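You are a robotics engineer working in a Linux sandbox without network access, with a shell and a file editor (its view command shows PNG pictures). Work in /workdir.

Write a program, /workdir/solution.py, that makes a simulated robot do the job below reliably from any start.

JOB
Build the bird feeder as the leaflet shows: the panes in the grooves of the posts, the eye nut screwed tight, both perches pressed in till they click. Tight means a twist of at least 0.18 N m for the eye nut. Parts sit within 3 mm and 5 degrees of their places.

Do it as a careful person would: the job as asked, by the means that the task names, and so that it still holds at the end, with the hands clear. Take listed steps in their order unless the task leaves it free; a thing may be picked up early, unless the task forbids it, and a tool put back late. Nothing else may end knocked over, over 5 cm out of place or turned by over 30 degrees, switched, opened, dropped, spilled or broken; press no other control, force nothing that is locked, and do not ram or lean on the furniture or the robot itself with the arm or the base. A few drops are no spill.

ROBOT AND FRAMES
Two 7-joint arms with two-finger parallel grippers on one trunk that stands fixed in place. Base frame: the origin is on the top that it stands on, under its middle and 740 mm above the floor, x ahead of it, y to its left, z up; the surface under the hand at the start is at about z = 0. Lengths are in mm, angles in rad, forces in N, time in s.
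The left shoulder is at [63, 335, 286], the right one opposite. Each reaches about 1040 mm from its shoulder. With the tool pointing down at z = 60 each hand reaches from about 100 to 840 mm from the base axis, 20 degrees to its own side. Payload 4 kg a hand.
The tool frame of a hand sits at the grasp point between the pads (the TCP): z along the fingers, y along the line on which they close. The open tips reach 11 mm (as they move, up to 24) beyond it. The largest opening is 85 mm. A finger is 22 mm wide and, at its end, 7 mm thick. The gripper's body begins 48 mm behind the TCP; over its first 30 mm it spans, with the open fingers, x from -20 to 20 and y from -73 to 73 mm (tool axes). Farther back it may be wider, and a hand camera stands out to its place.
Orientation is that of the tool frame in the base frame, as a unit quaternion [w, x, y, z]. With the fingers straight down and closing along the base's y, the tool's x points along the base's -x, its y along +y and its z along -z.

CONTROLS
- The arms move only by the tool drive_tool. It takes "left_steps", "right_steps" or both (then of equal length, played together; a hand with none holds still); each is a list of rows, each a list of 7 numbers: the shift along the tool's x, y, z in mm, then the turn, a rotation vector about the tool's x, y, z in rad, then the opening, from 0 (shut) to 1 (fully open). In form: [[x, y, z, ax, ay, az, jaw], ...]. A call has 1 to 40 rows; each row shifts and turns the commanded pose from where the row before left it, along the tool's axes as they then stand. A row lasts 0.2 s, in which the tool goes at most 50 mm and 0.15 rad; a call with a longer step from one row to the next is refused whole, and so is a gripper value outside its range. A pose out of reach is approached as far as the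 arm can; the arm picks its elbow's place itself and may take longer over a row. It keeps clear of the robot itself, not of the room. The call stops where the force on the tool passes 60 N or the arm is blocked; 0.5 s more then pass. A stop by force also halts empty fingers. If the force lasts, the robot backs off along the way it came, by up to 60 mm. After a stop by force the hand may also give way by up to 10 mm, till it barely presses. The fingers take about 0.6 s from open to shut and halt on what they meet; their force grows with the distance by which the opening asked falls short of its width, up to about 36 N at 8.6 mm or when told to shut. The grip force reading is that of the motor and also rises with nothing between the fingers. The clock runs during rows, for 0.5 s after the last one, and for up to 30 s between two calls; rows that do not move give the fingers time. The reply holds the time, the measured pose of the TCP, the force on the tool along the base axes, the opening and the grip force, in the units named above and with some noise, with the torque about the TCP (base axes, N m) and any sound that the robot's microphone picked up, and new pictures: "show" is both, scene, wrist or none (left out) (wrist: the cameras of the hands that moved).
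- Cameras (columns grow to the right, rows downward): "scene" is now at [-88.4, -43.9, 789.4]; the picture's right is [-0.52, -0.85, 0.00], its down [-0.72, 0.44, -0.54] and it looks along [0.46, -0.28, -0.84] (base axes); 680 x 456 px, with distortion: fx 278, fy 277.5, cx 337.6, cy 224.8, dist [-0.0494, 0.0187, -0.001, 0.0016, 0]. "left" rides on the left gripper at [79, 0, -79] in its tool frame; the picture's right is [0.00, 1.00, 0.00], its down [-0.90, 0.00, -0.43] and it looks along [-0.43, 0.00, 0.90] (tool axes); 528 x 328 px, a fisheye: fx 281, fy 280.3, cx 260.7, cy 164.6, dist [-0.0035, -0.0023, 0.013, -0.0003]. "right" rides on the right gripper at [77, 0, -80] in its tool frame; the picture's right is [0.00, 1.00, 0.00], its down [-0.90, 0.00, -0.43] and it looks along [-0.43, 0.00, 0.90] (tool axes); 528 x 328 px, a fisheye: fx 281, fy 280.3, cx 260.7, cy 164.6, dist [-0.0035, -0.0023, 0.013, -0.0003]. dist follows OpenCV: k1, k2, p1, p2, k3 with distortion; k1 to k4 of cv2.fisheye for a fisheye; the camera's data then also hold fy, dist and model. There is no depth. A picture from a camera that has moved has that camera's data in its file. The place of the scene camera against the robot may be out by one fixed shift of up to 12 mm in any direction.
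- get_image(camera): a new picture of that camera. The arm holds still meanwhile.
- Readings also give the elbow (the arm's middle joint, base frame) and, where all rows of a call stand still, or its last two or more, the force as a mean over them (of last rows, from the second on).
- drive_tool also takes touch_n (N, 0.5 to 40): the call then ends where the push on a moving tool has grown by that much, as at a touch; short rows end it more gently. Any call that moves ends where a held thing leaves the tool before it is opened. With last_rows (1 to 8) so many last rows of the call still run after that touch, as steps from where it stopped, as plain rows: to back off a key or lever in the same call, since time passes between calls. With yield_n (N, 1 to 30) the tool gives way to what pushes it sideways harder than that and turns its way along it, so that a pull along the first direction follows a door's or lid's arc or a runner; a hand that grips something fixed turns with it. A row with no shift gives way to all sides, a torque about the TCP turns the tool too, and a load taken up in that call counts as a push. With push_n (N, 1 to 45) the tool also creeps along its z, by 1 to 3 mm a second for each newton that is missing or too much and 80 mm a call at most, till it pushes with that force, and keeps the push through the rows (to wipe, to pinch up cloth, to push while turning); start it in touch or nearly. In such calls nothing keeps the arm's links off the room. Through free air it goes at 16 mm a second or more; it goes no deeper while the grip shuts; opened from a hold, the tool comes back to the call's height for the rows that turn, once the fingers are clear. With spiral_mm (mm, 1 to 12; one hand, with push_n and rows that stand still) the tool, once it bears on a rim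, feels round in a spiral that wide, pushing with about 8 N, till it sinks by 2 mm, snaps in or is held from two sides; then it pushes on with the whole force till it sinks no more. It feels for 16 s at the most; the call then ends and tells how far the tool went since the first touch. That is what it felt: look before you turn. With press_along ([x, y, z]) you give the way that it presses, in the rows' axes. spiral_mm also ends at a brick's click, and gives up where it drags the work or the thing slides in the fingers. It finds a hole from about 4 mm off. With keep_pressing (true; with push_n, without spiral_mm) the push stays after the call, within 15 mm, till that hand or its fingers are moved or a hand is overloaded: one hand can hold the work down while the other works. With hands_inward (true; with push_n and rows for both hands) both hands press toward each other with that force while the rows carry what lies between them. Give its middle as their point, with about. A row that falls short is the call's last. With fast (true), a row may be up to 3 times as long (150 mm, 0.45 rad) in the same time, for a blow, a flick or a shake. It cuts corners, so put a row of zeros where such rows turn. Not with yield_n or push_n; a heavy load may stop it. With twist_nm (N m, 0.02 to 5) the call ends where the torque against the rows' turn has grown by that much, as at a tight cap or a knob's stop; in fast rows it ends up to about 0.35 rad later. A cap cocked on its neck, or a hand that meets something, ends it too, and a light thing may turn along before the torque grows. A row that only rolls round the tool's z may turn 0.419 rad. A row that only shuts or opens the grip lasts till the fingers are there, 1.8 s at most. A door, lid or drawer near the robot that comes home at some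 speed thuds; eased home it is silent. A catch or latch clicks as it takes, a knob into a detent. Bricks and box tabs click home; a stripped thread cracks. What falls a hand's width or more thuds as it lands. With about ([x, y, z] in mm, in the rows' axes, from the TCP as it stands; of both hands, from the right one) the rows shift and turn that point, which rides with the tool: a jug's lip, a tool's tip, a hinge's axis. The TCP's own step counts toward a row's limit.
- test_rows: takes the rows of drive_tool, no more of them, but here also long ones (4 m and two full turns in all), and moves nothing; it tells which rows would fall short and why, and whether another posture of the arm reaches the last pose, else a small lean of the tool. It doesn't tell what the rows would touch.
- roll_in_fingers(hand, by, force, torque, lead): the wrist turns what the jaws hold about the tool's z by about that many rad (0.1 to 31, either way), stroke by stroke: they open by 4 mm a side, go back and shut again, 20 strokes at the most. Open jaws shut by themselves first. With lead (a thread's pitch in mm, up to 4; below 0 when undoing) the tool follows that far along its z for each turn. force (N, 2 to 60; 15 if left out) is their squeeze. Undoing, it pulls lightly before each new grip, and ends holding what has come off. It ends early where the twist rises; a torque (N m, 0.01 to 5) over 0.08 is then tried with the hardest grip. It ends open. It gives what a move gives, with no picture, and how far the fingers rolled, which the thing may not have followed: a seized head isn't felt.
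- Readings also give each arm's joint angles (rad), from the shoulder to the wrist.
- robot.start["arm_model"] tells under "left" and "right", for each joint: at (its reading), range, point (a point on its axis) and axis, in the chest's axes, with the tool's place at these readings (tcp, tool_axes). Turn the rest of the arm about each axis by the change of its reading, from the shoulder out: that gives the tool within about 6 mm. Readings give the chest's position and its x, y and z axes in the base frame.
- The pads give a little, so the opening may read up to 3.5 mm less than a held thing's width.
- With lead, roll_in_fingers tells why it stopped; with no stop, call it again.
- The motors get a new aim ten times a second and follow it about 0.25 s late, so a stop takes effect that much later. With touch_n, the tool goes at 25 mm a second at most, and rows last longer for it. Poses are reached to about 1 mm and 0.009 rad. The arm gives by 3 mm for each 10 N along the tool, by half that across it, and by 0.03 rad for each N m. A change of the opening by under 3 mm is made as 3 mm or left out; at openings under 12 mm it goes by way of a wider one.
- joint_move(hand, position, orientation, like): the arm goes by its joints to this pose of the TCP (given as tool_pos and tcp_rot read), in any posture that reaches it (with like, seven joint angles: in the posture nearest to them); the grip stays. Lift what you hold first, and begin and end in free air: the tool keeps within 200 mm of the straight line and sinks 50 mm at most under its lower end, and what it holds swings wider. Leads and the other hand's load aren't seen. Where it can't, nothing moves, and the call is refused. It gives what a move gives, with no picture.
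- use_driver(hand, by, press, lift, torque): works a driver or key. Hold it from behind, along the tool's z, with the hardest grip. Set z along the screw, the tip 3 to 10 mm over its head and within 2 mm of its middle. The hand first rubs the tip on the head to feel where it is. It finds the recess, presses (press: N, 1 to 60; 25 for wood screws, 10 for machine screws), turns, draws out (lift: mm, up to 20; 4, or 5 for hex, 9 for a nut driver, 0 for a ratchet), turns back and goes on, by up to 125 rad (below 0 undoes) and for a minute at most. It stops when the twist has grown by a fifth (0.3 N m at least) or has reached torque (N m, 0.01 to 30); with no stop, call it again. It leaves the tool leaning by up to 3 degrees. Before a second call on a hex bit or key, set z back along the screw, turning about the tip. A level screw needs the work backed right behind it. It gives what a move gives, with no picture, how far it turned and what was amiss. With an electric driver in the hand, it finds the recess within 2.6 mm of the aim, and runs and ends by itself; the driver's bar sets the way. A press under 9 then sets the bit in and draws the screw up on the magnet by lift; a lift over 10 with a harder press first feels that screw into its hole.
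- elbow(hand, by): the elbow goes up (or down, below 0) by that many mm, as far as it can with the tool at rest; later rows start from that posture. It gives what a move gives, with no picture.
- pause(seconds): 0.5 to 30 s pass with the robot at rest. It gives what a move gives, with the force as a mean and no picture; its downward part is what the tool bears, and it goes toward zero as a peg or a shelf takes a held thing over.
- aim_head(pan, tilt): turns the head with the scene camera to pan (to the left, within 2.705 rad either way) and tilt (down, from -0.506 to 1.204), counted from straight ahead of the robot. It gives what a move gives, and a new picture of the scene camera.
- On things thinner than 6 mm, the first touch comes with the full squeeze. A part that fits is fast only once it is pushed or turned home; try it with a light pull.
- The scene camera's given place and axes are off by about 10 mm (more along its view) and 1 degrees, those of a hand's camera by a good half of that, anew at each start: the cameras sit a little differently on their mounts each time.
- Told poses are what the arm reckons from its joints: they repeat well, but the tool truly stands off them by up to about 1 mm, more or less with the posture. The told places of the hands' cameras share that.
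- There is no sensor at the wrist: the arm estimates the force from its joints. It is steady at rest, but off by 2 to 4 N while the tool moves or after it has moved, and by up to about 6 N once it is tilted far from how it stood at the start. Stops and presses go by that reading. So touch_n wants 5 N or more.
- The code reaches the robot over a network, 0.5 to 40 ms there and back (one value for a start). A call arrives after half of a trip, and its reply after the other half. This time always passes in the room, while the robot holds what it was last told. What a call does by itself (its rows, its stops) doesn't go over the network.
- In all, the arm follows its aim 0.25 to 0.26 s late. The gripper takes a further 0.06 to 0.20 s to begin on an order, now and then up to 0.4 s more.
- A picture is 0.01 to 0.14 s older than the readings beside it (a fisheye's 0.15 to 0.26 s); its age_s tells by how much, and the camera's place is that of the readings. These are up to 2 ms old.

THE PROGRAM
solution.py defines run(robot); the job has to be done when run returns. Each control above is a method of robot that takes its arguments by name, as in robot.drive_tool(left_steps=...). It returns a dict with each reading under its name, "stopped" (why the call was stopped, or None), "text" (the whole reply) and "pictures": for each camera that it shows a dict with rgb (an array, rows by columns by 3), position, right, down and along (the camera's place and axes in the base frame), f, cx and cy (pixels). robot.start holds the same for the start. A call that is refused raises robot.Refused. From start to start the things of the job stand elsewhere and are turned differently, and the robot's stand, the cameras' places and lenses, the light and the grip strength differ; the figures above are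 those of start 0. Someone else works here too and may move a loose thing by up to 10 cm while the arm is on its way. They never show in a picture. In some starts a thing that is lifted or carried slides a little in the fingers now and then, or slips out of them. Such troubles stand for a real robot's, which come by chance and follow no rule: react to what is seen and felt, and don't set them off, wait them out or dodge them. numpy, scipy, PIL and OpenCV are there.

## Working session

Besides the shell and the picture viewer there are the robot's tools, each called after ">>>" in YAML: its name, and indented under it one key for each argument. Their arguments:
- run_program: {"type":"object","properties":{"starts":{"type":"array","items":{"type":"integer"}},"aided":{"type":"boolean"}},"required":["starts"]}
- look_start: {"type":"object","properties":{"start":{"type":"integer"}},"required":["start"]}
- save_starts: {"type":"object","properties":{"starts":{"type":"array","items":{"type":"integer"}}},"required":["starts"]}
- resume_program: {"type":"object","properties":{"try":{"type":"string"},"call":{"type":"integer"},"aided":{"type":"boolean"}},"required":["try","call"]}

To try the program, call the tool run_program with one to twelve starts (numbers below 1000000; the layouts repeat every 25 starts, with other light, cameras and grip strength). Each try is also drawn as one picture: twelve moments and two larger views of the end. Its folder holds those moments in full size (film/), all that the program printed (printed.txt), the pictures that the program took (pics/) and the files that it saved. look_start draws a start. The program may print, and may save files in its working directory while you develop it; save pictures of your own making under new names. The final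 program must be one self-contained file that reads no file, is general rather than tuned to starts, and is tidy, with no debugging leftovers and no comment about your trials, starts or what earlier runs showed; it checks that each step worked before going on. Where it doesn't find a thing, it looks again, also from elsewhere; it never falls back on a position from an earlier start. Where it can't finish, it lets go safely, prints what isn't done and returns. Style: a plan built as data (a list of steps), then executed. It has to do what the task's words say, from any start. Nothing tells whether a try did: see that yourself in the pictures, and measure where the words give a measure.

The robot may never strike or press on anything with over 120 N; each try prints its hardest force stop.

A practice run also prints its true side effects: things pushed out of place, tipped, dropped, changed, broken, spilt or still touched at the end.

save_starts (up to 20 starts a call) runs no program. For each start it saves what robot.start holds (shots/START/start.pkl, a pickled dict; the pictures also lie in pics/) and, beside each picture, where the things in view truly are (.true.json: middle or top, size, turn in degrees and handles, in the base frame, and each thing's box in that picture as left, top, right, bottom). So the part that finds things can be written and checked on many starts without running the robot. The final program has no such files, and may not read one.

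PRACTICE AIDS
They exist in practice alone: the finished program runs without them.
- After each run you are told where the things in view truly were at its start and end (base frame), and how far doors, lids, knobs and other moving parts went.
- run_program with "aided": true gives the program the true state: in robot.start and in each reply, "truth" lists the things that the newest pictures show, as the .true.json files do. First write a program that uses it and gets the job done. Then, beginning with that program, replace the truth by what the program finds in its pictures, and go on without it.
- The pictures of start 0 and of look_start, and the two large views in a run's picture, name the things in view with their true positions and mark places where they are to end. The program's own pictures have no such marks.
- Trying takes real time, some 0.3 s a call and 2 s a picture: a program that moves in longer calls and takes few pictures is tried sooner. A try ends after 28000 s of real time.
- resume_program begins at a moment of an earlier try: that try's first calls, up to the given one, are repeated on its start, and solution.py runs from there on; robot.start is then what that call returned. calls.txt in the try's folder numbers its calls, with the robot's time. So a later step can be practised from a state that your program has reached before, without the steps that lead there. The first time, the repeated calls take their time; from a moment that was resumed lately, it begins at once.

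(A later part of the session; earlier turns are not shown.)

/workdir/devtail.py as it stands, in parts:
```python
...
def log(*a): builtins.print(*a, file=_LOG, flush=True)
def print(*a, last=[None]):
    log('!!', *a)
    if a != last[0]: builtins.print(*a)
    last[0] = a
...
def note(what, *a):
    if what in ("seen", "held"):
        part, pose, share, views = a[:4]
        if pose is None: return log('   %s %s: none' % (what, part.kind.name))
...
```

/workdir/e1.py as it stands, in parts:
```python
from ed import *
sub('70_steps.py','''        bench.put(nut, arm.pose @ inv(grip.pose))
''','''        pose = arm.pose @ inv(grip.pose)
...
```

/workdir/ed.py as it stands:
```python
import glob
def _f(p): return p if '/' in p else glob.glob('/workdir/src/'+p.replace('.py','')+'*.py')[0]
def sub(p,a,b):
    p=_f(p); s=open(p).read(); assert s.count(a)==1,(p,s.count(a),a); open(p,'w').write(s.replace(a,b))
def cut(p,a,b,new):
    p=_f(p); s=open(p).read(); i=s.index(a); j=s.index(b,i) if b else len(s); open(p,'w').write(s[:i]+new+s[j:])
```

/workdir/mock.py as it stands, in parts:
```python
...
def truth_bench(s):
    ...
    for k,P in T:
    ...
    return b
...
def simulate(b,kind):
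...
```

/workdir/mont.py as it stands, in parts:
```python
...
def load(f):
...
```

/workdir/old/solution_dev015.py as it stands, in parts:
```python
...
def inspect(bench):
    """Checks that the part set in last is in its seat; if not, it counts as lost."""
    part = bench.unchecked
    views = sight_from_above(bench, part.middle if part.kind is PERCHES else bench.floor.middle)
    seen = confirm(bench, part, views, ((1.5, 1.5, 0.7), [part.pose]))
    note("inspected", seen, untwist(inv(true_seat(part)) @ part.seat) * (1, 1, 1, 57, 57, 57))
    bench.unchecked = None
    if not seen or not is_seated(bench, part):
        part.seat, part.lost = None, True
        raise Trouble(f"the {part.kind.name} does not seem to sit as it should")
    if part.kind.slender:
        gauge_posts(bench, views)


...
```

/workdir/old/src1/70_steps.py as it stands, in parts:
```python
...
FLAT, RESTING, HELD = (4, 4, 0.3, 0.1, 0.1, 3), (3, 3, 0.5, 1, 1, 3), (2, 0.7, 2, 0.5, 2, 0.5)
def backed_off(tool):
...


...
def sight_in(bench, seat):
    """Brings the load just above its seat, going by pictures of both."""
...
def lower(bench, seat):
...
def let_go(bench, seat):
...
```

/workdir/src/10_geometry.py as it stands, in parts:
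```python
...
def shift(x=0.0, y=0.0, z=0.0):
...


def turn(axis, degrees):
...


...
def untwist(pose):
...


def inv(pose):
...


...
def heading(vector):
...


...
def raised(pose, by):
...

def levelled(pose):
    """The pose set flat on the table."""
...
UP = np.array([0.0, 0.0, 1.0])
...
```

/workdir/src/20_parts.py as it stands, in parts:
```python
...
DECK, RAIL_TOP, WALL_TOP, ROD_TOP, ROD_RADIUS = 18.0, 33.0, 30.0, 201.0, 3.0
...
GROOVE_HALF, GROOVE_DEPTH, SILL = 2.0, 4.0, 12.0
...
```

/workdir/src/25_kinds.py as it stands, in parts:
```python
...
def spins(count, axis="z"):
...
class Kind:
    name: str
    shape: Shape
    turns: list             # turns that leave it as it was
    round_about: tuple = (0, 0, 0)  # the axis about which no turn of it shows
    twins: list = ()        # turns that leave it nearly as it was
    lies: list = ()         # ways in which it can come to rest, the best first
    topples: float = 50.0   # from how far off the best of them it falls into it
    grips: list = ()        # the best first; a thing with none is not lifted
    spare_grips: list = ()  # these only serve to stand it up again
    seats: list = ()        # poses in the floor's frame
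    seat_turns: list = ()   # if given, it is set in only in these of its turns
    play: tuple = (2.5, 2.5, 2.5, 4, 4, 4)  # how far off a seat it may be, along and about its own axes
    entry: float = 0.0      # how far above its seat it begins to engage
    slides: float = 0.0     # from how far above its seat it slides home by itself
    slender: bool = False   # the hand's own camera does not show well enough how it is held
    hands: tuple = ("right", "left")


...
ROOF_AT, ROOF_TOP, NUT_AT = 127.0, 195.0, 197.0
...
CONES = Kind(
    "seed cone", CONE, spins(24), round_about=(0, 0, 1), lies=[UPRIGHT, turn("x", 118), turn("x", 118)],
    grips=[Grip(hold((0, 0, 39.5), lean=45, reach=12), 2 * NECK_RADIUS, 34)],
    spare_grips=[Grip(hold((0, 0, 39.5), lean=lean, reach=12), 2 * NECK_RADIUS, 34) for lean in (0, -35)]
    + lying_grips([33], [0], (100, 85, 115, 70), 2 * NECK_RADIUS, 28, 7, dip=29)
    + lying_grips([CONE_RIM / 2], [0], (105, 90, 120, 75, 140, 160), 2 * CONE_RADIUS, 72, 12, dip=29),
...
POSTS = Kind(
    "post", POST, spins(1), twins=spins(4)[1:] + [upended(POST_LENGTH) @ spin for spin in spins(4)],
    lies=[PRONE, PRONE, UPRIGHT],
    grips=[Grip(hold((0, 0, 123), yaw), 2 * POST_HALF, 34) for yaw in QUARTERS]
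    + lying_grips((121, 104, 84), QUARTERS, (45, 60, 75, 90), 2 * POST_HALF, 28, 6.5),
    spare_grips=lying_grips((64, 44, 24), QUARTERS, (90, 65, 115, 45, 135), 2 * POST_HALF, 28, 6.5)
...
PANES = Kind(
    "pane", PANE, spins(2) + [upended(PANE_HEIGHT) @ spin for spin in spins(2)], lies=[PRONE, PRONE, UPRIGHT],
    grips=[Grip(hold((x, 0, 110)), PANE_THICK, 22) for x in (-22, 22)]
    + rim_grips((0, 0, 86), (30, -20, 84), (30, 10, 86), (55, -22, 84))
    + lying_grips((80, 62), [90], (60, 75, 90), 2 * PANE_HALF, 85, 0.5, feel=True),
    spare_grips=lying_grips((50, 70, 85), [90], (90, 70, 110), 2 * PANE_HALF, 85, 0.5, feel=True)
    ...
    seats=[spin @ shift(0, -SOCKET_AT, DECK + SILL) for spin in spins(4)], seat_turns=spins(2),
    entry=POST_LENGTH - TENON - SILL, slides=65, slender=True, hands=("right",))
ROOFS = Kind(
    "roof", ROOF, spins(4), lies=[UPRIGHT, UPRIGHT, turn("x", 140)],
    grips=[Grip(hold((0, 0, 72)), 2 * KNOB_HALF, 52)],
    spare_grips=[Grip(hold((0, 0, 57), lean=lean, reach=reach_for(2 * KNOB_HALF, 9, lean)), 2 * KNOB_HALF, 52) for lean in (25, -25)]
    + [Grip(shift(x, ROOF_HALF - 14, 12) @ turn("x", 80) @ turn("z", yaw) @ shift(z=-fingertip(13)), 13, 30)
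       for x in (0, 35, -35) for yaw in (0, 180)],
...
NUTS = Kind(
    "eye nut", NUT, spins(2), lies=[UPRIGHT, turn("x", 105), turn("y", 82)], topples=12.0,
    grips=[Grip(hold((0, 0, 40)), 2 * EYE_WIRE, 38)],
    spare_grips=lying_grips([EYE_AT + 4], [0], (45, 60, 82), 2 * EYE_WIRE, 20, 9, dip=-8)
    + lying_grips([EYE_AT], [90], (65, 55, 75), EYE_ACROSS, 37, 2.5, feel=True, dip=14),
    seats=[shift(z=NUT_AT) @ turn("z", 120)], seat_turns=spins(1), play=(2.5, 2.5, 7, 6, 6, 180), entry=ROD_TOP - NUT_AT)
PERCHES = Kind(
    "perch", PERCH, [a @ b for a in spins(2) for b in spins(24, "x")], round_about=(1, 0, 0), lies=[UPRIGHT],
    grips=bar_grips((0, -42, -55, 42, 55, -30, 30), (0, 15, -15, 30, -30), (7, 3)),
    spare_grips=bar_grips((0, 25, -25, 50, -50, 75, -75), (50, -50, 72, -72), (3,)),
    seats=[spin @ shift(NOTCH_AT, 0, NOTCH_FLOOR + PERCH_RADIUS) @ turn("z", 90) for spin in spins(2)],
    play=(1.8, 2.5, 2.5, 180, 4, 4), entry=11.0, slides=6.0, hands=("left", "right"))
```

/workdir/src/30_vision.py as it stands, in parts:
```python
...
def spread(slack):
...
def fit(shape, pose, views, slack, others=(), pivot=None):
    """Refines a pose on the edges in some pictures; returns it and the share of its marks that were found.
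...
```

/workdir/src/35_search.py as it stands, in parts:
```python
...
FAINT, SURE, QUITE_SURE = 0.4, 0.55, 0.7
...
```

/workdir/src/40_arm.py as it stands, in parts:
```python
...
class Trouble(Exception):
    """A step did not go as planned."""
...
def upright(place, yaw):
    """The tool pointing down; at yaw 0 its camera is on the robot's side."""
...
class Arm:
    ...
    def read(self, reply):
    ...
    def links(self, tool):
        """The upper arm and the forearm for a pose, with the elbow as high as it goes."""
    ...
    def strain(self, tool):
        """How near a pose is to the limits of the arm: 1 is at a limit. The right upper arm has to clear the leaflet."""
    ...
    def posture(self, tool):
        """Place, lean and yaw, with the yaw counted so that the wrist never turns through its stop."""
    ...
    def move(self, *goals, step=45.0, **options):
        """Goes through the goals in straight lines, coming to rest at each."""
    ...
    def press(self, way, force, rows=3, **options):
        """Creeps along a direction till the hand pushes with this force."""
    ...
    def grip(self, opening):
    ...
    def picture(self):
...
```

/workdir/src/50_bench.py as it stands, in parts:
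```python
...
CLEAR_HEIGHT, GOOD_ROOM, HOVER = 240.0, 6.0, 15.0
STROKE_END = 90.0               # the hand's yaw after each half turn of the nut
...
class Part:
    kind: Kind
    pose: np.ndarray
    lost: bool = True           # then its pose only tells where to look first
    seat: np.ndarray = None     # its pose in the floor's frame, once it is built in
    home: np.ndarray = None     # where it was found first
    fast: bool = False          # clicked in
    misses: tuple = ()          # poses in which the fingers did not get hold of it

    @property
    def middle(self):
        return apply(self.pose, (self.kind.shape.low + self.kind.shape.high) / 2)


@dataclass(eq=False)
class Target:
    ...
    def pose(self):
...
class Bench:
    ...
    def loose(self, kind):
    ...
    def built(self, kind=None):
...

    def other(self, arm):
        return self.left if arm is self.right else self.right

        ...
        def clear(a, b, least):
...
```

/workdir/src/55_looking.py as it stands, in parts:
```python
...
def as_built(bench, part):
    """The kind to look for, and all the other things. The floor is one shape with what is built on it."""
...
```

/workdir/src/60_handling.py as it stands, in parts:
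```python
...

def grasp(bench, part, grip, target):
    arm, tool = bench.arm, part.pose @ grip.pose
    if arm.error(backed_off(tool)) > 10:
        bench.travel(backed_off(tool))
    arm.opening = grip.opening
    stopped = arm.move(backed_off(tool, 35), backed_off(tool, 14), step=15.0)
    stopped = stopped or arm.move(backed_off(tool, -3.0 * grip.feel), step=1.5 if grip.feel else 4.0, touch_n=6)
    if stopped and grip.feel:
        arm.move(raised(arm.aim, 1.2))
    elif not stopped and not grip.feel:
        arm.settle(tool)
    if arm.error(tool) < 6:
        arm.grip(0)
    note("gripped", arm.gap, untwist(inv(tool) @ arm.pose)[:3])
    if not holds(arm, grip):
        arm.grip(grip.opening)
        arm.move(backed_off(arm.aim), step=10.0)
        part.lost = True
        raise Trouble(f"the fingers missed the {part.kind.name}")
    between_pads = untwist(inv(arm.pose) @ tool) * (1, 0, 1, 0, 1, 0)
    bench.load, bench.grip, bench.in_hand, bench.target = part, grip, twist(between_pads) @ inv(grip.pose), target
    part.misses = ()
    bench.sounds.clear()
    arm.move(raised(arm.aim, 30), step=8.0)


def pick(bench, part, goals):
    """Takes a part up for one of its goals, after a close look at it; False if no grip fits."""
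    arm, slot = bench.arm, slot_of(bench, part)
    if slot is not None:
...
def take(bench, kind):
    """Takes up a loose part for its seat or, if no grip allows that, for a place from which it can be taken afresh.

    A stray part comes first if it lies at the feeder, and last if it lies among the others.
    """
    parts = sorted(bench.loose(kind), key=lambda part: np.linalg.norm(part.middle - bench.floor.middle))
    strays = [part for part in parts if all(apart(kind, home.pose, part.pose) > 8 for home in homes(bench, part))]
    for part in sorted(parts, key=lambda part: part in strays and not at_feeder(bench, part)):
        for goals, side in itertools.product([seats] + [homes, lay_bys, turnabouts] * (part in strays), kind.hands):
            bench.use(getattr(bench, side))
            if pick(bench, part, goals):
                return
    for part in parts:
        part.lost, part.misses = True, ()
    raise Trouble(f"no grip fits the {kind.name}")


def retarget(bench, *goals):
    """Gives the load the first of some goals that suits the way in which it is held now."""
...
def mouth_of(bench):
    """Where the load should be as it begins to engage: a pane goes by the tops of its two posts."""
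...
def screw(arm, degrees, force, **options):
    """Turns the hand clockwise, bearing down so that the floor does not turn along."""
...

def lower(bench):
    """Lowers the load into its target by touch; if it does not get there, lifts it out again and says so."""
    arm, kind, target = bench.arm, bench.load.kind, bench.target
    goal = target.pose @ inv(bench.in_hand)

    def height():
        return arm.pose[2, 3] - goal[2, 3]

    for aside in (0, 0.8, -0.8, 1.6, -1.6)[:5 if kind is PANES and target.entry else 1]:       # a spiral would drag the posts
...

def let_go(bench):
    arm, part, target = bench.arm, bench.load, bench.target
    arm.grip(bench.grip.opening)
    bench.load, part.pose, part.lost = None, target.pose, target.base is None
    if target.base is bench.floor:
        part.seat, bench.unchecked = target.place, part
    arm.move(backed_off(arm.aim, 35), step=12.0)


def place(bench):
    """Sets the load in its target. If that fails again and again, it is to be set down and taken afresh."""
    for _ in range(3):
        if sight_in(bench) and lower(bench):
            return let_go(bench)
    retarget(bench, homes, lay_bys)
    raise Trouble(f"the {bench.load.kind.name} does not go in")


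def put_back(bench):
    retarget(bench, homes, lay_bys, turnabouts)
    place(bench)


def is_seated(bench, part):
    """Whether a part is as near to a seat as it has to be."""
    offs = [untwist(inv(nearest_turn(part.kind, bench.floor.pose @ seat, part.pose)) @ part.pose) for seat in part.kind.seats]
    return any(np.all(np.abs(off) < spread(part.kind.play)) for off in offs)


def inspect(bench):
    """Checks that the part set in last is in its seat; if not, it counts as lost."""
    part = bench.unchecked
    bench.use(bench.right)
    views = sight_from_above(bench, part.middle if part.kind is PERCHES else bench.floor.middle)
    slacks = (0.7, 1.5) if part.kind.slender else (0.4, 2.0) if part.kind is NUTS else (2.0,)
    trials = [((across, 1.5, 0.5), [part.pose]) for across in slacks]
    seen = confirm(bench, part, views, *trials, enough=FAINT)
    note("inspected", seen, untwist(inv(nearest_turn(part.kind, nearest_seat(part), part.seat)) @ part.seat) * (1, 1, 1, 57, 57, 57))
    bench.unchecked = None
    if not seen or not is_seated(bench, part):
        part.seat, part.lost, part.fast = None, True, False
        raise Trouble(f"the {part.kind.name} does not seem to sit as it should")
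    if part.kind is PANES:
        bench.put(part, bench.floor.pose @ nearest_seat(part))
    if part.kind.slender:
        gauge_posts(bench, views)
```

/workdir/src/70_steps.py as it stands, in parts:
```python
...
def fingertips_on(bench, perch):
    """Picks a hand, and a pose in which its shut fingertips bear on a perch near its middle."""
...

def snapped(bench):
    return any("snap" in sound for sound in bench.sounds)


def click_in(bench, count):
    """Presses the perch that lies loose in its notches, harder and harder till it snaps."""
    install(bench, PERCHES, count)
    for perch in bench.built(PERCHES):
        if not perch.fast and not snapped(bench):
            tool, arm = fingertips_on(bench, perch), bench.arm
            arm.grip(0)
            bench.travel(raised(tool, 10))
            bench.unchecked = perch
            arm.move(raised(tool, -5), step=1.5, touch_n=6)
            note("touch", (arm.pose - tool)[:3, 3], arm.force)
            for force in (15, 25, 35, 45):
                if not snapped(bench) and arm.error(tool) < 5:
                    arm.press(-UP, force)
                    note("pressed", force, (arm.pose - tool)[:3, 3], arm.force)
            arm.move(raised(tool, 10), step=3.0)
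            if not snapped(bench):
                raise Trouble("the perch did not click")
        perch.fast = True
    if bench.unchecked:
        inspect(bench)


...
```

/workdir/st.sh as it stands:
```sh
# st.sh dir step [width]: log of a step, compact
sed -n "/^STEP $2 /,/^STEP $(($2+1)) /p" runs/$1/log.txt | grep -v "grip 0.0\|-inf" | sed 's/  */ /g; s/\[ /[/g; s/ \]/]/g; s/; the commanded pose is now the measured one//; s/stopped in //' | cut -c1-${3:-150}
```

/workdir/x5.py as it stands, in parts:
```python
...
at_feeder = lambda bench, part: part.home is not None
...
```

```bash
cd /workdir && grep -l "entered True 102.99" runs/035_*/log.txt; grep -h -B12 -A26 "entered True 102.89 .-1.2" runs/035_*/log.txt | grep -v touch | sed 's/  */ /g' | cut -c1-170; sh st.sh 035_start118 4 170; for s in 115 116 119; do sh st.sh 035_start$s 14 170 | grep "held\|entered\|inspected"; done; python3 vv.py 035_start118 1.5 79o 80o 82o 84o
```

```text
runs/035_start118/log.txt
 grip 3.0 right 2.87 1 [ 434.22 -418.19 118.11] [-179.9 0. -92. ] [ 584.03 -173.42 139.89] [-179.8 -0.1 -3.2] 0
 seen board with the rack v[52] 0.99 moved [-0.17 0.09 -0.02] [-0. 0.1 0. ] -> [ 531.2 -504.63 0.15] [ 0. -0. -2.]
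 gripped 2.9 [ 0.43 -0.05 -0.34]
 seen floor v[53] 0.93 moved [-0.1 0.17 0.24] [ 0. 0.1 -0.1] -> [ 603.59 -219.94 0.01] [ 0.2 -0. -3.3]
 side 54 0.89 [-1.23 0.26 0.79]
 leans [[-0.5, 0.3], [0.0, 0.5], [-0.2, 0.3], [0.3, 0.1]]
 held pane v[53, 54] 0.83 moved [ 2.97 -0.17 -1.61] [-0.2 -1.4 0. ] -> [ 602.8 -173.16 155.95] [ -0.3 -1.1 176.8] 18.6 17.6 0.0
 seen floor v[55] 0.94 moved [-0.09 -0.22 -0.04] [-0.1 0.1 -0. ] -> [ 603.49 -220.16 -0.03] [ 0.1 0.1 -3.3]
 side 56 0.89 [-1.16 0.5 0.85]
 leans [[-0.6, 0.3], [-0.0, 0.0], [-0.2, 0.3], [0.3, 0.1]]
 held pane v[55, 56] 0.92 moved [ 0.11 0.03 -0.2 ] [ 0. 0.1 -0. ] -> [ 606.52 -173.73 158.2 ] [ -0.1 0.3 176.5] 20.4 19.4 0.0
 entered True 102.89 [-1.2 -1.8 2.4] 0 [ 0.5 -0.38 -0.18] [ 0.3 -0.4 -0.03]
 entered True 102.99 [-0.4 -1.3 1.1] 0.8 [-0.64 1.1 0.05] [-0.11 -0.15 0.04]
 entered True 102.69 [-0.2 -1. 2.5] -0.8 [ 0.35 -1.04 -0.38] [ 0.12 -0.09 0.05]
 entered True 102.99 [-0.2 -0.7 2.4] 1.6 [0.06 1.1 0.05] [-0.22 -0.14 0.08]
 entered True 102.89 [0.1 0.5 2.3] -1.6 [ 0.2 -1.45 -0.23] [-0.01 -0.06 -0.04]
 seen floor v[57] 0.90 moved [-0.07 0.07 0.13] [-0. -0. 0.] -> [ 603.43 -220.08 0.1 ] [ 0.1 0.1 -3.3]
 side 58 0.88 [-1.03 0.27 0.65]
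 leans [[-0.7, 0.3], [-0.2, 1.1], [-0.1, 0.2], [0.2, 0.2]]
 held pane v[57, 58] 0.89 moved [ 4.12 0.2 -2.16] [ 0.1 -2.9 0.1] -> [ 601.96 -174.6 155.35] [ -0. -2.8 177.1] 11.0 17.1 6.0
 seen floor v[59] 0.92 moved [-0.04 -0.03 0.02] [-0. 0. -0.] -> [ 603.39 -220.11 0.12] [ 0.1 0.1 -3.3]
 side 60 0.89 [-1.11 0.56 0.76]
 leans [[-0.4, 0.2], [-0.2, 1.2], [-0.2, 0.2], [0.2, 0.2]]
 held pane v[59, 60] 0.80 moved [ 0.02 0.02 -0.37] [-0.1 0.1 -0. ] -> [ 605.65 -174.01 157.53] [ 0. 0. 176.2] 18.3 17.4 0.0
 entered False 95.71 [ 0.1 -1.1 1.2] 0 [-0.38 0.26 -7.27] [-0.12 -0.13 0.09]
 lowered -0.59 [ 0.6 -1.2 0.7]
 seen floor v[61] 0.88 moved [ 0.18 0.17 -0.12] [ 0. -0.1 0.1] -> [ 603.58 -219.95 0. ] [ 0.1 -0. -3.2]
 side 62 0.85 [-1.28 0.7 0.92]
 seen pane v[61, 62] 1.00 moved [ 0.03 -1. 0.45] [-0.6 -0. -0.1] -> [ 606.18 -173.09 30.56] [ -0.7 -0. 176.6]
 inspected 1.0 [ 0.03 -1. 0.45 -0.57 -0.03 -0.14]
 leans [[-0.5, 0.1], [-0.1, 0.5], [-0.3, 0.2], [0.2, 0.1]]
STEP 11 slide pane 3 into its grooves after call 201 t 395.3 cpu 41
 grip 3.0 right 2.7 9 [ 530.49 -523.91 106.31] [180. 55. 88.] [ 647.12 -264.97 128.08] [-180. 55.1 -93.2] 36
STEP 4 set the seed cone over the rod after call 37 t 93.6 cpu 16
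 grip 3.0 right 4.94 0 [625.23 -18.29 56.53] [180. 44.9 135.] [594.41 -213.56 66.] [180. 45. 147.] 0
 seen seed cone v[17] 0.80 moved [-0.38 -0.19 0.04] [0.2 0.2 -0.] -> [630.79 -24.09 8.56] [0.2 0.3 -45.]
 gripped 18.1 [0.25 0.36 0.03]
 seen floor v[18] 1.00 moved [-0.63 -0.18 0.22] [-0.1 0.1 -0.1] -> [600.94 -218.35 0.23] [-0.1 0. -3.1]
 held seed cone v[18] 0.85 moved [0.07 -0.45 -0.14] [-0.1 -1.3 0.] -> [601.2 -218.01 215.44] [0. -1.1 -33.] 8.2 8.3 6.0
 entered False 175.95 [-0.3 -0.2 0.5] 0 [0.44 0.35 -7.05] [-0.04 -0.23 0.03]
 [50 t123] touch [595.4, -214.4, 226.5] f [1.0, 0.4, -1.7] m [-0.35, -0.23, -0.33] row 6 (right hand)
 [51 t126] touch [595.8, -214.1, 210.3] f [-1.5, 0.1, -0.1] m [-0.4, -0.17, 0.34] row 12 (right hand)
 lowered 127.35 [-1.3 -0.5 0.7]
 seen floor v[19] 0.98 moved [0.8 0.03 0.47] [-0. -0. 0.] -> [601.74 -218.36 0.7] [-0.1 0. -3.]
 held seed cone v[19] 0.87 moved [-0.03 0.69 0.18] [0.2 0.2 -0.] -> [601.16 -217.97 216.87] [0.3 0.1 -33.1] 8.2 7.5 0.0
 entered False 175.18 [-1.1 -0.7 0.6] 0 [0.4 -0.27 -7.8] [0.02 -0.16 0.15]
 [59 t145] touch [596.4, -214.5, 66.5] f [0.3, -0.6, 0.8] m [-0.16, 0.02, 0.14] row 9 (right hand)
 lowered -0.12 [0.3 -0.6 0.8]
 seen floor v[20] 0.91 moved [1.8 -1.35 -0.86] [0.1 -0.1 0.] -> [603.46 -219.81 -0.16] [-0. -0. -3.]
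 seen seed cone v[20] 0.76 moved [-0.35 0.33 -0.22] [-0.2 -0. -0.] -> [603.34 -219.33 17.63] [-0.2 -0.1 -33.]
 inspected 0.76 [-0.35 0.33 -0.22 -0.17 -0.04 -0.]
STEP 5 set post 1 in its socket after call 63 t 150.7 cpu 19
 held eye nut v[64] 1.00 moved [-0.29 0.2 -0.34] [0. -0.2 0.] -> [519.32 -231.68 215.83] [0.2 0.1 127.3] 4.2 2.5 0.0
 entered True 3.61 [0. 0.6 0.9] 0 [0.07 0.39 -0.39] [0.07 0.36 -0.12]
 inspected 0.79 [-0.32 0.14 4.27 0.05 -0.05 -35.88]
 held eye nut v[68] 0.92 moved [-0.18 0.03 -0.27] [0. -0.2 0.] -> [510.91 -218.96 216.18] [-0.2 -0.2 121.4] 2.6 1.2 0.0
 entered True 3.91 [-0.6 0.8 -0.4] 0 [-0.42 0.13 -0.09] [-0.16 -0.18 0.1]
 inspected 0.66 [1.16 -1.22 3.25 -0.37 0.18 -32.07]
 held eye nut v[64] 0.81 moved [-0.78 0.24 -0.51] [0. -0.1 0.] -> [598.82 -233.7 215.84] [-0. -0.1 129.5] 1.5 0.8 0.0
 entered True 3.37 [-0.9 -0.1 1.7] 0 [0.63 -0.12 -0.63] [0.17 -0.21 0.17]
 inspected 0.79 [0.68 -0.11 2.79 0.02 -0.18 -38.35]
```

View /workdir/v/a.png

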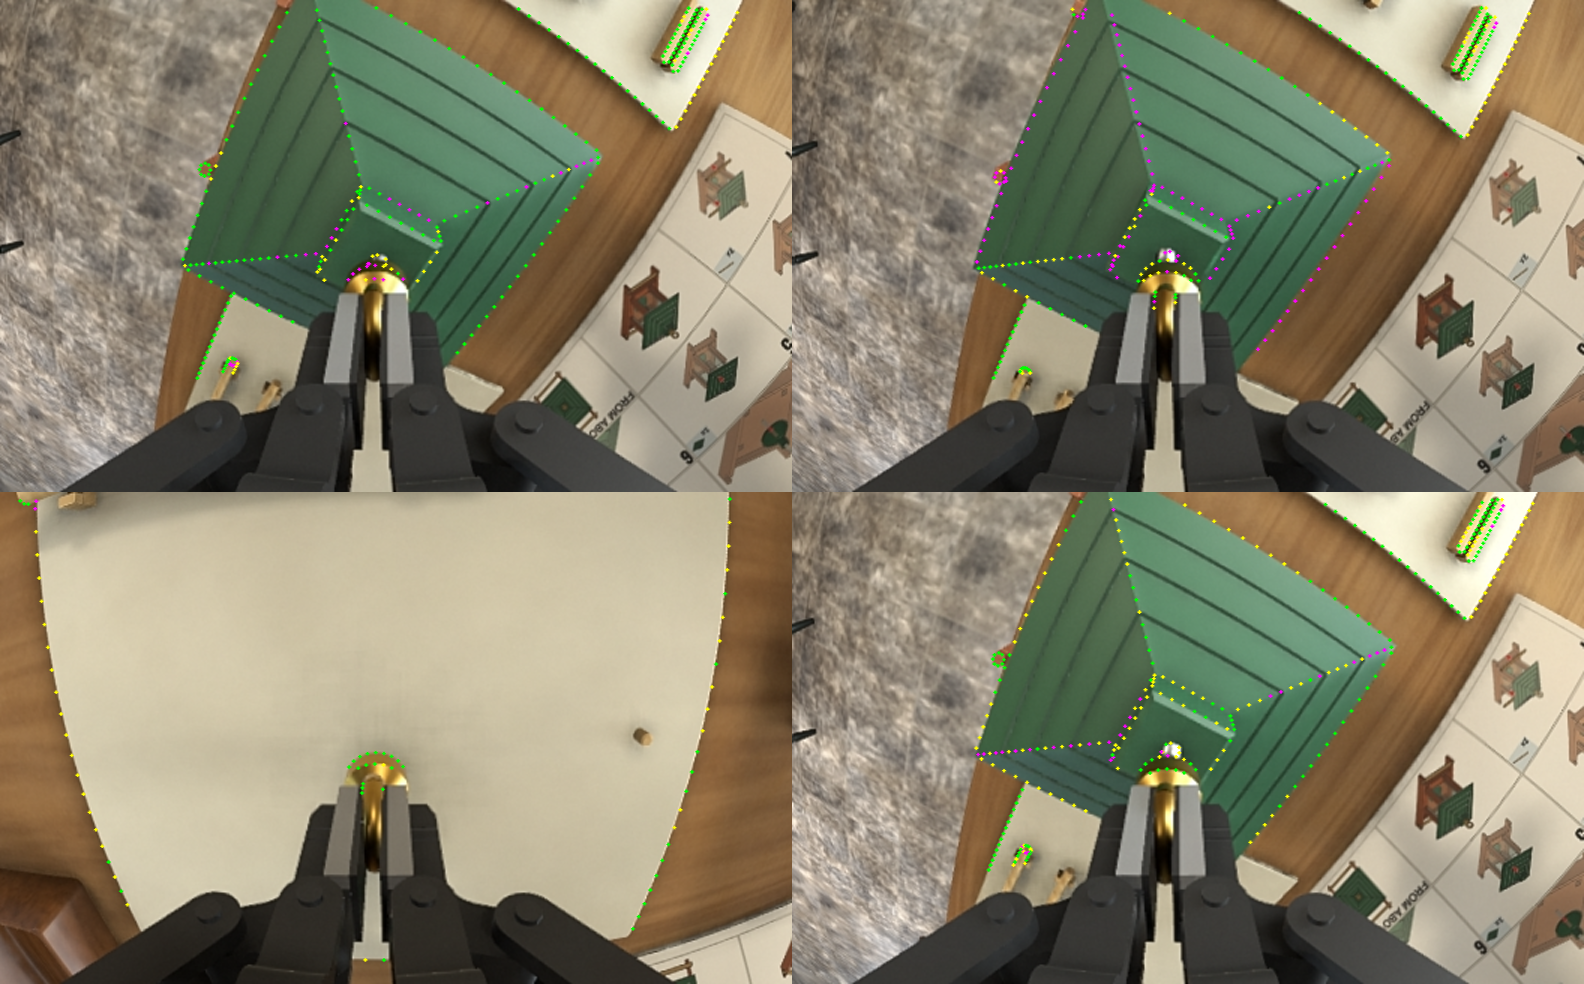

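```bash
cd /workdir && python3 - <<'EOF'
from ed import *
cut('60_handling','def lower(bench):','def put_back(','''def lower(bench, aside):
    """Lowers the load into its target by touch; if it does not get there, lifts it out again and says so."""
    arm, kind, target = bench.arm, bench.load.kind, bench.target
    goal, mouth = (pose @ inv(bench.in_hand) for pose in (target.pose, mouth_of(bench) @ shift(*aside)))

    def height():
        return arm.pose[2, 3] - goal[2, 3]

    arm.move(raised(mouth, 4), step=10.0)
    stopped = arm.move(raised(mouth, -min(7, target.entry - target.short) if target.short else -7), step=1.5, touch_n=6)
    note("entered", bool(stopped), height(), arm.force, aside, untwist(inv(mouth_of(bench)) @ arm.pose @ bench.in_hand)[:3])
    if not target.entry:
        return True
    if kind is NUTS:
        if stopped and abs(height() - target.entry + 1) < 2.5:
            screw(arm, max(arm.posture(arm.pose)[6] - STROKE_END, 30), 8, twist_nm=0.4)
            target.place = inv(bench.floor.pose) @ arm.pose @ bench.in_hand
            return True
    elif stopped and height() > target.entry - 5 and not any(kind.gropes):
        arm.press(-UP, 8, spiral_mm=3)
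        note("spiral", height(), arm.pose[:3, 3] - goal[:3, 3])
        goal = shift(*(arm.pose - goal)[:2, 3]) @ goal
    if height() < target.entry - 3 and kind is not NUTS:
        if height() > target.short + 12:
            arm.move(raised(goal, target.short + 8 * (not target.short)), step=5.0, touch_n=8)
        if not target.short:
            arm.move(raised(goal, -8), step=1.5, touch_n=6)
        if not target.short and height() > 1.2:
            arm.press(-UP, 14)
        note("lowered", height(), arm.force)
        if -6 < height() < target.short + (3 if kind is ROOFS else 8) or kind is PERCHES and bench.snapped:
            return True
        if target.base is bench.floor:
            lift_from_feeder(bench)
    arm.move(shift(*(arm.aim - mouth)[:2, 3]) @ raised(mouth, HOVER), step=12.0)
    return False


def place(bench):
    """Sets the load in its target. If that fails again and again, it is to be set down and taken afresh."""
    part = bench.load
    for way in ((0, 0), (1, 1), (-1, -1), (-1, 1), (1, -1))[:5 if any(part.kind.gropes) else 3]:
        if sight_in(bench) and lower(bench, np.multiply(way, part.kind.gropes)):
            part.pose, part.lost = bench.target.pose, bench.target.base is None
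            if bench.target.base is bench.floor:
                part.seat, bench.unchecked = bench.target.place, part
            return let_go(bench)
    retarget(bench, homes, lay_bys)
    raise Trouble(f"the {part.kind.name} does not go in")


''')
sub('60_handling','''def grasp(bench, part, grip, target):
''','''def let_go(bench):
    arm, part = bench.arm, bench.load
    bench.load, part.fast = None, part.kind is PERCHES and bench.snapped
    arm.grip(bench.grip.opening)
    arm.move(backed_off(arm.aim, 35), step=12.0)


def lift_from_feeder(bench):
    """Lifts the load a little. If the feeder comes along, both are set down again."""
    arm, floor, low, shares = bench.arm, bench.floor, bench.arm.pose, []
    for height in (0, 14):
        arm.move(raised(low, height), step=4.0)
        kind, others = as_built(bench, floor)
        shares.append(fit(kind.shape, levelled(floor.pose), [arm.picture()], FLAT, others)[1])
    note("lifted", *shares)
    if shares[1] < min(0.7 * shares[0], SURE) and shares[0] > FAINT:
        arm.move(low, step=2.0, touch_n=15)
        bench.load.lost = floor.lost = True
        let_go(bench)
        raise Trouble("the feeder comes along with what is lifted")


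def grasp(bench, part, grip, target):
''')
sub('60_handling','''    part.misses = ()
    bench.sounds.clear()
    arm.move(raised(arm.aim, 30), step=8.0)
''','''    bench.sounds.clear()
    lifted = raised(arm.aim, 30)
    if at_feeder(bench, part):
        lift_from_feeder(bench)
    part.misses = ()
    arm.move(lifted, step=8.0)
''')
sub('60_handling','''    parts = sorted(bench.loose(kind), key=lambda part: np.linalg.norm(part.middle - bench.floor.middle))
''','''    parts = [part for part in bench.loose(kind) if not part.fast]
    parts.sort(key=lambda part: np.linalg.norm(part.middle - bench.floor.middle))
''')
sub('60_handling','''    """Whether a part is as near to a seat as it has to be."""
''','''    """Whether a part is as near to a seat as it has to be, with some to spare while it can still be mended."""
''')
sub('60_handling','''np.abs(off) < spread(part.kind.play)) for off''','''np.abs(off) < spread(part.kind.play) * (1.7 if part.fast else 1)) for off''')
sub('60_handling','''        part.seat, part.lost, part.fast = None, True, False
''','''        part.seat, part.lost = None, True
''')
sub('25_kinds','''    slides: float = 0.0 ''','''    gropes: tuple = (0, 0)  # if a spiral would drag the work, it is tried so far aside instead
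    slides: float = 0.0 ''')
sub('25_kinds','''TENON - SILL, slides=65,''','''TENON - SILL, gropes=(0, 0.6), slides=65,''')
sub('25_kinds','''seat_turns=spins(1), play=(2.5, 2.5, 7, 6, 6, 180), entry=ROD_TOP - NUT_AT)''','''seat_turns=spins(1), play=(2.5, 2.5, 7, 6, 6, 180),
    entry=ROD_TOP - NUT_AT, gropes=(1.5, 0.4))''')
cut('70_steps','def snapped(bench):','def click_in','')
s=open('src/70_steps.py').read().replace('snapped(bench)','bench.snapped'); open('src/70_steps.py','w').write(s)
sub('50_bench','''    def other(self, arm):''','''    @property
    def snapped(self):
        return any("snap" in sound for sound in self.sounds)

    def other(self, arm):''')
EOF
grep -n "let_go\|snapped\|lower(" *.py src/*.py | grep -v "^solution"; cat x5.py x5a.py
```

```text
devtail.py:28:            x = [l for l in o['text'].split('\n') if any(w in l.lower() for w in ('sound', 'heard', 'click', 'thud', 'stop', 'short'))]
x2.py:17:    let_go(bench); v = arm.picture(); log([t for t in DEV['truth'] if 'perch' in t['name']]); confirm(bench, part, [v], (2, 4, 2)); bench.unchecked = None
x2.py:21:    let_go(bench); v = arm.picture(); log([t for t in DEV['truth'] if 'perch' in t['name']]); confirm(bench, part, [v], (2, 4, 2)); bench.unchecked = None
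src/50_bench.py:81:    def snapped(self):
src/60_handling.py:177:def let_go(bench):
src/60_handling.py:179:    bench.load, part.fast = None, part.kind is PERCHES and bench.snapped
src/60_handling.py:195:        let_go(bench)
src/60_handling.py:333:def lower(bench, aside):
src/60_handling.py:363:        if -6 < height() < target.short + (3 if kind is ROOFS else 8) or kind is PERCHES and bench.snapped:
src/60_handling.py:375:        if sight_in(bench) and lower(bench, np.multiply(way, part.kind.gropes)):
src/60_handling.py:379:            return let_go(bench)
src/70_steps.py:110:        if not perch.fast and not bench.snapped:
src/70_steps.py:118:                if not bench.snapped and arm.error(tool) < 5:
src/70_steps.py:122:            if not bench.snapped:

# practice only: let go of the load part of the way through a carry
at_feeder = lambda bench, part: part.home is not None
_drive = Bench.drive; _done = []; _rng = []; _armed = []
_pick = pick
def pick(bench, part, goals):
    ok = _pick(bench, part, goals); _armed[:] = [1] * (ok and goals is seats); return ok
def _dropping(self, arm, route):
    part = self.load
    if self.laden(arm) and route and _armed:
        _armed.clear(); _done.append(part)
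        if not _rng: _rng.append(np.random.default_rng(int(abs(self.right.mount).sum() * 1e4) + SEED))
        if _rng[0].random() < ODDS.get(part.kind.name, 0) - _done.count(part) + 1:
            poses = [arm.aim]
            for g in route: poses += arm.between(poses[-1], g, 15.0)
            k = _rng[0].integers(1, len(poses) - 3)
            arm.follow(poses[1:k + 1]); arm.grip(min(85, self.grip.width + 14)); arm.play(np.zeros((4, 6))); arm.grip(0)
            log('INJECT', part.kind.name, k, len(poses), ps(arm.pose @ self.in_hand))
            raise Dropped("INJECTED")
    return _drive(self, arm, route)
Bench.drive = _dropping
_print = print
def print(*a): log('!!', *a) if 'GAVE' not in a[0] and 'END' not in a[0] else _print(*a)
PATIENCE = 12
SEED = 4; ODDS = {'perch': 4}
PLAN[15] = ("skip", lambda b: None)
```

```bash
cd /workdir && python3 - <<'EOF'
from ed import *
sub('60_handling','''        bench.load.lost = floor.lost = True
        let_go(bench)
''','''        let_go(bench)
        part.lost, floor.lost, part.fast = True, True, part.kind is PERCHES
''')
sub('60_handling','''    arm, floor, low, shares = bench.arm, bench.floor, bench.arm.pose, []
''','''    arm, part, floor, low, shares = bench.arm, bench.load, bench.floor, bench.arm.pose, []
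''')
EOF
cat > x7.py <<'EOF'

_lower = lower; _once = []
def lower(bench, aside):
    ok = _lower(bench, aside)
    if ok and bench.load.kind is PERCHES and not _once:
        _once.append(1); lift_from_feeder(bench); log('FREE LIFT OK'); _lower(bench, aside)
        bench.arm.press(-UP, 12); bench.arm.press(-UP, 18); log('SNAPPED', bench.snapped); bench.sounds.clear(); lift_from_feeder(bench); log('NOT NOTICED'); _lower(bench, aside)
    return ok
EOF
grep -n "TABLE_EDGE *[,=]" src/20_parts.py; grep -n "TABLE_EDGE" src/20_parts.py | head -3; for d in runs/0{12,13,14,15,18,19,20,22,23,25,33,35}_*; do [ -f $d/log.txt ] && echo $d $(grep -h "seen floor.* 0\.[89]" $d/log.txt | sed -n '1p;$p' | sed 's/.*-> //; s/  */ /g'); done; cat t21.py
```

```text
178:TABLE_EDGE = 725.0
178:TABLE_EDGE = 725.0
runs/013_start0 [ 518.42 -181.8 0.5 ] [-0. 0.1 -5.8] [ 523.9 -180.38 0.78] [ 0.1 0.1 -6.2]
runs/014_start4 [ 505.52 -218.73 -0.09] [-0. -0. 15.3] [ 506.13 -218.73 0.09] [-0.1 0. 15.2]
runs/014_start5 [ 533.14 -204.32 -0.14] [0. 0. 2.4] [ 533.05 -204.53 0. ] [0. 0. 2.3]
runs/015_start6 [ 515.35 -219.32 -0.09] [0.1 0. 7.2] [ 515.4 -221.55 -0.14] [ -0. 0.1 -172.6]
runs/015_start8 [ 509.53 -252.03 -0.11] [-0.1 -0.1 -4.3] [ 510.92 -254.12 -0.19] [-0.1 0. -4.2]
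runs/018_start3 [ 510.16 -196.04 0.12] [0.1 0.1 5.4] [ 510.56 -195.43 0. ] [0.2 0.1 5.7]
runs/018_start7 [ 548.21 -228.1 0.14] [0.1 0.1 5.5] [ 528.97 -230.23 -0.16] [ 0. -0.1 5.7]
runs/019_start3 [ 509.96 -196.06 -0.19] [-0. 0.1 5.2] [ 509.09 -195.92 -0.18] [-0. 0. -0.4]
runs/019_start7 [ 548.03 -228.22 -0.22] [-0. 0.1 5.5] [ 548.98 -228.45 -0.18] [0.1 0. 5.3]
runs/020_start0
runs/020_start1 [ 541.42 -230.77 -0.05] [0. 0.1 4.7] [ 541.93 -234.27 -0.03] [0. 0. 3.1]
runs/020_start2 [ 512. -211.49 -0.32] [-0. -0. -1.1] [ 511.99 -213.23 0.03] [-0. -0. -4.8]
runs/020_start4 [ 504.67 -217.77 -0.03] [ 0. -0. 15.2] [ 511.28 -227.76 0.05] [ 0. -0. 16.1]
runs/022_start1 [ 543.1 -229.83 -0.06] [-0.1 0. 4.7] [ 544.44 -231.87 0.44] [-0. -0.1 3.6]
runs/022_start7 [ 548.28 -228.21 -0.05] [-0.1 0. 5.5] [ 544.82 -231.96 -1.82] [ 0.1 -0.2 5.4]
runs/023_start1 [ 542.22 -230.88 -0.13] [-0. 0. 4.7] [ 542.98 -232.11 0.01] [0.1 0.1 4.5]
runs/023_start7 [ 547.62 -228.49 -0.25] [-0. 0.1 5.5] [ 549.07 -229.54 0.23] [0. 0.1 5.5]
runs/025_start4 [ 504.59 -217.41 -0.03] [-0. 0. 15.1] [ 506. -218.58 0.21] [-0. -0. 15.3]
runs/025_start5 [ 533.57 -201.91 -0.22] [0.1 0. 2.5] [ 533.4 -201.77 0.35] [0. 0. 2.4]
runs/033_start104 [ 508.28 -210.54 -0.13] [ 0. -0. 13.6] [ 513.89 -207.68 0.28] [ 0. 0. 13.1]
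runs/033_start112 [ 538.81 -229.53 -0.12] [-0. -0. 12.7] [ 539.07 -230.79 -0.48] [-0.1 0.2 12.7]
runs/033_start114 [ 503.37 -189.32 0.06] [ 0.1 -0. -1.4] [ 505.32 -192.41 0.02] [ 0. 0.1 -1.5]
runs/033_start124 [ 523.15 -210.53 -0.01] [ -0. -0. -19.8] [ 524.94 -208.21 0.51] [ 0.2 0.1 -19.1]
runs/035_start115 [ 519.31 -231.73 -0.16] [0. 0.1 7.1] [ 518.57 -232.68 -0.12] [ 0.1 -0. 6.1]
runs/035_start116 [ 508.88 -222.1 0.37] [ 0. -0.1 3.9] [ 509.68 -219.34 -0.07] [0.1 0. 1.5]
runs/035_start118 [ 601.74 -218.36 0.7 ] [-0.1 0. -3. ] [ 609.79 -218.05 0.94] [-0. -0. 1.]
runs/035_start119 [ 599.57 -231.91 -0.1 ] [-0. -0. 9.2] [ 598.63 -232.76 0.01] [0. 0.1 8.5]
from mock import *
import dev
def one(s):
    b=truth_bench(s); o=[]
    for kind in (CONES,POSTS,PANES,ROOFS,NUTS):
        for p,seat in zip(b.loose(kind),kind.seats): p.seat=seat; p.pose=b.floor.pose@seat
    dev.note=lambda w,*a: o.append('%s%s %.1f'%(a[1][0],a[3] if len(a)>3 else '',a[2])) if w=='grip' else 0
    t=time.time(); r=[simulate(b,PERCHES)[1] for _ in range(2)]
    return '%d %s %s %.0fs'%(s,o,[x[8:] for x in r],time.time()-t)
from multiprocessing import Pool
print('\n'.join(Pool(2).map(one,S12,1)))
```

```bash
cd /workdir && cat mock.py; cat > t25.py <<'EOF'
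# whole plan offline with the floor displaced
from mock import *
import dev
def one(a):
    s,x,y,yaw=a
    b=truth_bench(s); o=[]; b.floor.pose=shift(x,y,0)@turn('z',yaw)
    dev.note=lambda w,*a: o.append('%s%s:%.1f'%(a[1][0],a[3] if len(a)>3 else '',a[2])) if w=='grip' else 0
    t=time.time(); r=[]
    for kind,n in ((CONES,1),(POSTS,4),(PANES,4),(ROOFS,1),(NUTS,1),(PERCHES,2)):
        for _ in range(n): r.append(simulate(b,kind)[1])
    for p in b.built(PERCHES):
        try: fingertips_on(b,p); r.append('press '+b.arm.side[0])
        except Trouble as e: r.append('NOPRESS')
    return '%s %s %s %.0fs'%(a,' '.join(o),[x for x in r if not x.startswith('ok seat')],time.time()-t)
from multiprocessing import Pool
print('\n'.join(Pool(2).map(one,eval(sys.argv[1]),1)))
EOF
OMP_NUM_THREADS=1 timeout 560 python3 t25.py "[(7,620,-225,0),(7,620,-200,18),(7,620,-250,-18),(7,645,-225,5),(4,500,-160,15),(4,500,-280,15),(7,470,-225,5),(7,600,-280,5)]" | cut -c1-600
```

```text
from tr import *
DEV=dict(calls=0,n=0,step=0)
exec(open('/workdir/devstate.py').read())
import dev
def note(what,*a):
    if VERB[0]: print('  ',what,*[ps(x) if getattr(x,'shape',0)==(4,4) else x if not isinstance(x,(Part,list)) else '' for x in a])
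VERB=[True]; dev.note=note
class R0:
    start=ld('/workdir/shots/0/start.pkl')
def bench_of(d):
    b=Bench(R0); restore(b,d['state']); return b
def truth_bench(s):
    V,T=load(s); b=Bench(R0); K=dict(floor=FLOORS,cone=CONES,post=POSTS,pane=PANES,roof=ROOFS,nut=NUTS,perch=PERCHES,rack=RACKS,tray=BOARDS)
    for k,P in T:
        p=[p for p in b.parts if p.kind is K[k] and p.lost][0]; p.pose=p.home=P; p.lost=False
    b.left.pose=b.left.aim=b.left.parked; b.arm.pose=b.arm.aim=V[13].tool
    return b
def go(b,T):
    o=b.other(b.arm); o.pose=o.aim=o.parked
    r=b.route(b.arm,T,14.0); m=''
    if r is None: r=b.route(b.arm,T,6.0); m='m6' if r else 'NOROUTE'
    b.arm.pose=b.arm.aim=T; return m
def simulate(b,kind):
    parts=sorted(b.loose(kind),key=lambda p:(p.pose is not p.home,np.linalg.norm(p.middle-b.floor.middle)))
    G=(seats,homes,lay_bys,turnabouts); L=list(itertools.product(G,parts,kind.hands))
    if os.environ.get('ORDER')=='B': L.sort(key=lambda x:x[1].pose is x[1].home)
    for goals,part,side in L:
        b.arm=getattr(b,side); c=choose_grip(b,part,goals(b,part))
        if c: break
    else: return None,'NOGRIP'
    g,P,tg=c; was=part.pose is part.home; part.pose=P; b.arm.opening=b.arm.gap=g.opening; o=[go(b,backed_off(P@g.pose))]
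    b.load,b.grip,b.in_hand,b.target=part,g,inv(g.pose),tg; b.arm.gap=g.width; b.arm.pose=b.arm.aim=raised(P@g.pose,30)
    o.append(go(b,raised(mouth_of(b),HOVER)@g.pose)); b.load=None; part.pose=tg.pose
    if tg.base is b.floor: part.seat=tg.place
    if tg.base is None:
        up=part.pose[2,:3]; flat=max(((kind.lies[0]@spin)[2,:3] for spin in spins(4)),key=lambda w:w@up)
        if angle_between(up,flat)>kind.topples+1: flat=max(((lie@spin)[2,:3] for lie in kind.lies for spin in spins(24 if kind is CONES else 4)),key=lambda w:w@up)
        R=part.pose@twist(np.r_[0,0,0,unit(np.cross(flat,up))*np.radians(angle_between(flat,up))]); part.pose=raised(R,-apply(R,kind.shape.skin)[:,2].min())
    b.arm.gap=g.opening; b.arm.pose=b.arm.aim=backed_off(raised(tg.pose,tg.short)@g.pose,35)
    return was,'%s:%s%d%s'%(goals.__name__[:4],side[0],999 if g.rough else ([*kind.grips,*kind.spare_grips]).index(g),''.join(o))
if __name__=='__main__':
    VERB[0]=len(sys.argv)==2
    for s in ([int(a) for a in sys.argv[1:]] or S12):
        b=truth_bench(s); t=time.time()
        print(s,*[simulate(b,kind)[1].replace('seat:','') for kind in [CONES]+[POSTS]*4+[PANES]*4+[ROOFS,NUTS,PERCHES,PERCHES]],'%.0fs'%(time.time()-t),flush=True)
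(7, 620, -225, 0) r0:5.0 r0:5.4 r1:4.3 r0:4.5 r0:3.7 r0:3.1 r1:2.7 r4:1.8 r1:3.2 r0:3.7 r0:4.3 l0:4.9 l26:-1.3 ['seat:r0', 'seat:r0', 'seat:r1', 'seat:r0', 'seat:r0', 'seat:r0', 'seat:r1', 'seat:r4', 'seat:r1', 'seat:r0', 'seat:r0', 'seat:l0', 'seat:l26', 'press l', 'press l'] 15s
(7, 620, -200, 18) r0:5.0 r0:5.6 r1:4.5 r0:4.3 r0:3.7 r0:3.0 r1:2.9 r8:0.6 r1:2.6 r0:3.5 r0:4.2 l0:3.1 l27:3.4 ['seat:r0', 'seat:r0', 'seat:r1', 'seat:r0', 'seat:r0', 'seat:r0', 'seat:r1', 'seat:r8', 'seat:r1', 'seat:r0', 'seat:r0', 'seat:l0', 'seat:l27', 'press l', 'press l'] 15s
(7, 620, -250, -18) r0:5.0 r0:5.0 r1:4.2 r0:4.5 r0:3.7 r0:3.0 r4:3.8 r4:3.4 r1:3.6 r0:3.8 r0:4.4 l0:5.2 l:-inf r:-inf l0:6.0 ['seat:r0', 'seat:r0', 'seat:r1', 'seat:r0', 'seat:r0', 'seat:r0', 'seat:r4', 'seat:r4', 'seat:r1', 'seat:r0', 'seat:r0', 'seat:l0', 'home:l0', 'press l'] 19s
(7, 645, -225, 5) r0:5.0 r0:5.6 r1:3.7 r0:3.9 r0:3.7 r5:2.7 r6:2.2 r1:-1.0 r:-inf r0:5.9 r:-inf l:-inf r0:4.9 r0:3.6 l0:4.6 l27:1.9 ['seat:r0', 'seat:r0', 'seat:r1', 'seat:r0', 'seat:r0', 'seat:r5', 'seat:r6', 'seat:r1', 'home:r0', 'home:r0', 'seat:r0', 'seat:l0', 'seat:l27', 'press l', 'press l'] 14s
(4, 500, -160, 15) r0:5.0 r0:5.6 r1:5.5 r0:5.0 r0:4.2 r0:4.0 r0:3.9 r0:4.0 r0:4.0 r0:5.1 r:-inf l:-inf r:-inf l1:3.0 l12:2.9 l26:-2.6 ['seat:r0', 'seat:r0', 'seat:r1', 'seat:r0', 'seat:r0', 'seat:r0', 'seat:r0', 'seat:r0', 'seat:r0', 'seat:r0', 'home:l1', 'seat:l12', 'seat:l26', 'press l', 'press l'] 24s
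(4, 500, -280, 15) r0:5.0 r0:5.7 r1:5.5 r0:5.0 r0:4.2 r0:4.0 r0:4.0 r0:4.0 r0:4.0 r0:5.1 r0:6.0 l20:3.0 l26:-2.1 ['seat:r0', 'seat:r0', 'seat:r1', 'seat:r0', 'seat:r0', 'seat:r0', 'seat:r0', 'seat:r0', 'seat:r0', 'seat:r0', 'seat:r0', 'seat:l20', 'seat:l26', 'press l', 'press l'] 22s
(7, 470, -225, 5) r0:5.0 r0:5.4 r1:5.2 r0:4.5 r0:3.7 r0:4.0 r0:4.0 r0:4.0 r0:4.0 r0:4.9 r0:6.0 l27:3.0 l26:-2.9 ['seat:r0', 'seat:r0', 'seat:r1', 'seat:r0', 'seat:r0', 'seat:r0', 'seat:r0', 'seat:r0', 'seat:r0', 'seat:r0', 'seat:r0', 'seat:l27', 'seat:l26', 'press l', 'press l'] 25s
(7, 600, -280, 5) r0:5.0 r0:5.6 r1:5.2 r0:4.5 r0:3.7 r0:3.4 r1:3.7 r0:1.8 r1:3.7 r0:4.5 r0:5.1 l2:3.2 l27:2.5 ['seat:r0', 'seat:r0', 'seat:r1', 'seat:r0', 'seat:r0', 'seat:r0', 'seat:r1', 'seat:r0', 'seat:r1', 'seat:r0', 'seat:r0', 'seat:l2', 'seat:l27', 'press l', 'press l'] 17s
```

```bash
cd /workdir && cat > /tmp/a.py <<'EOF'
from mock import *
b=truth_bench(4); arm=b.right
for x in (480,510,540,570,600,630):
    print(x,end=': ')
    for y in (-280,-250,-220,-200,-180,-160,-140):
        out=[]
        for yaw in (300,120):
            T=upright((x,y,237+19+100),yaw); up,fo=arm.links(T)
            out.append('%.2f/%.2f'%(arm.strain(T),arm.strain(raised(T,-100))))
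        print(out[0],'L%.0f s%.0f'%(np.linalg.norm(up+fo),heading(up[::2])),end=' | ')
    print()
EOF
PYTHONPATH=. python3 /tmp/a.py
```

```text
Traceback (most recent call last):
  File "/tmp/a.py", line 1, in <module>
    from mock import *
  File "/workdir/mock.py", line 1, in <module>
    from tr import *
  File "/workdir/tr.py", line 1, in <module>
    from vv import *
  File "/workdir/vv.py", line 1, in <module>
    from dev import *
  File "/workdir/dev.py", line 3, in <module>
    exec(compile(_src,'SRC','exec'))
    ~~~~^^^^^^^^^^^^^^^^^^^^^^^^^^^^
  File "SRC", line 9, in <module>
    im=cv2.resize(view.rgb[:,:,::-1].clip(0,255).astype(np.uint8),None,fx=sc,fy=sc,interpolation=cv2.INTER_CUBIC); al=[]
    ^^^^^^
ModuleNotFoundError: No module named 'cv2'
```

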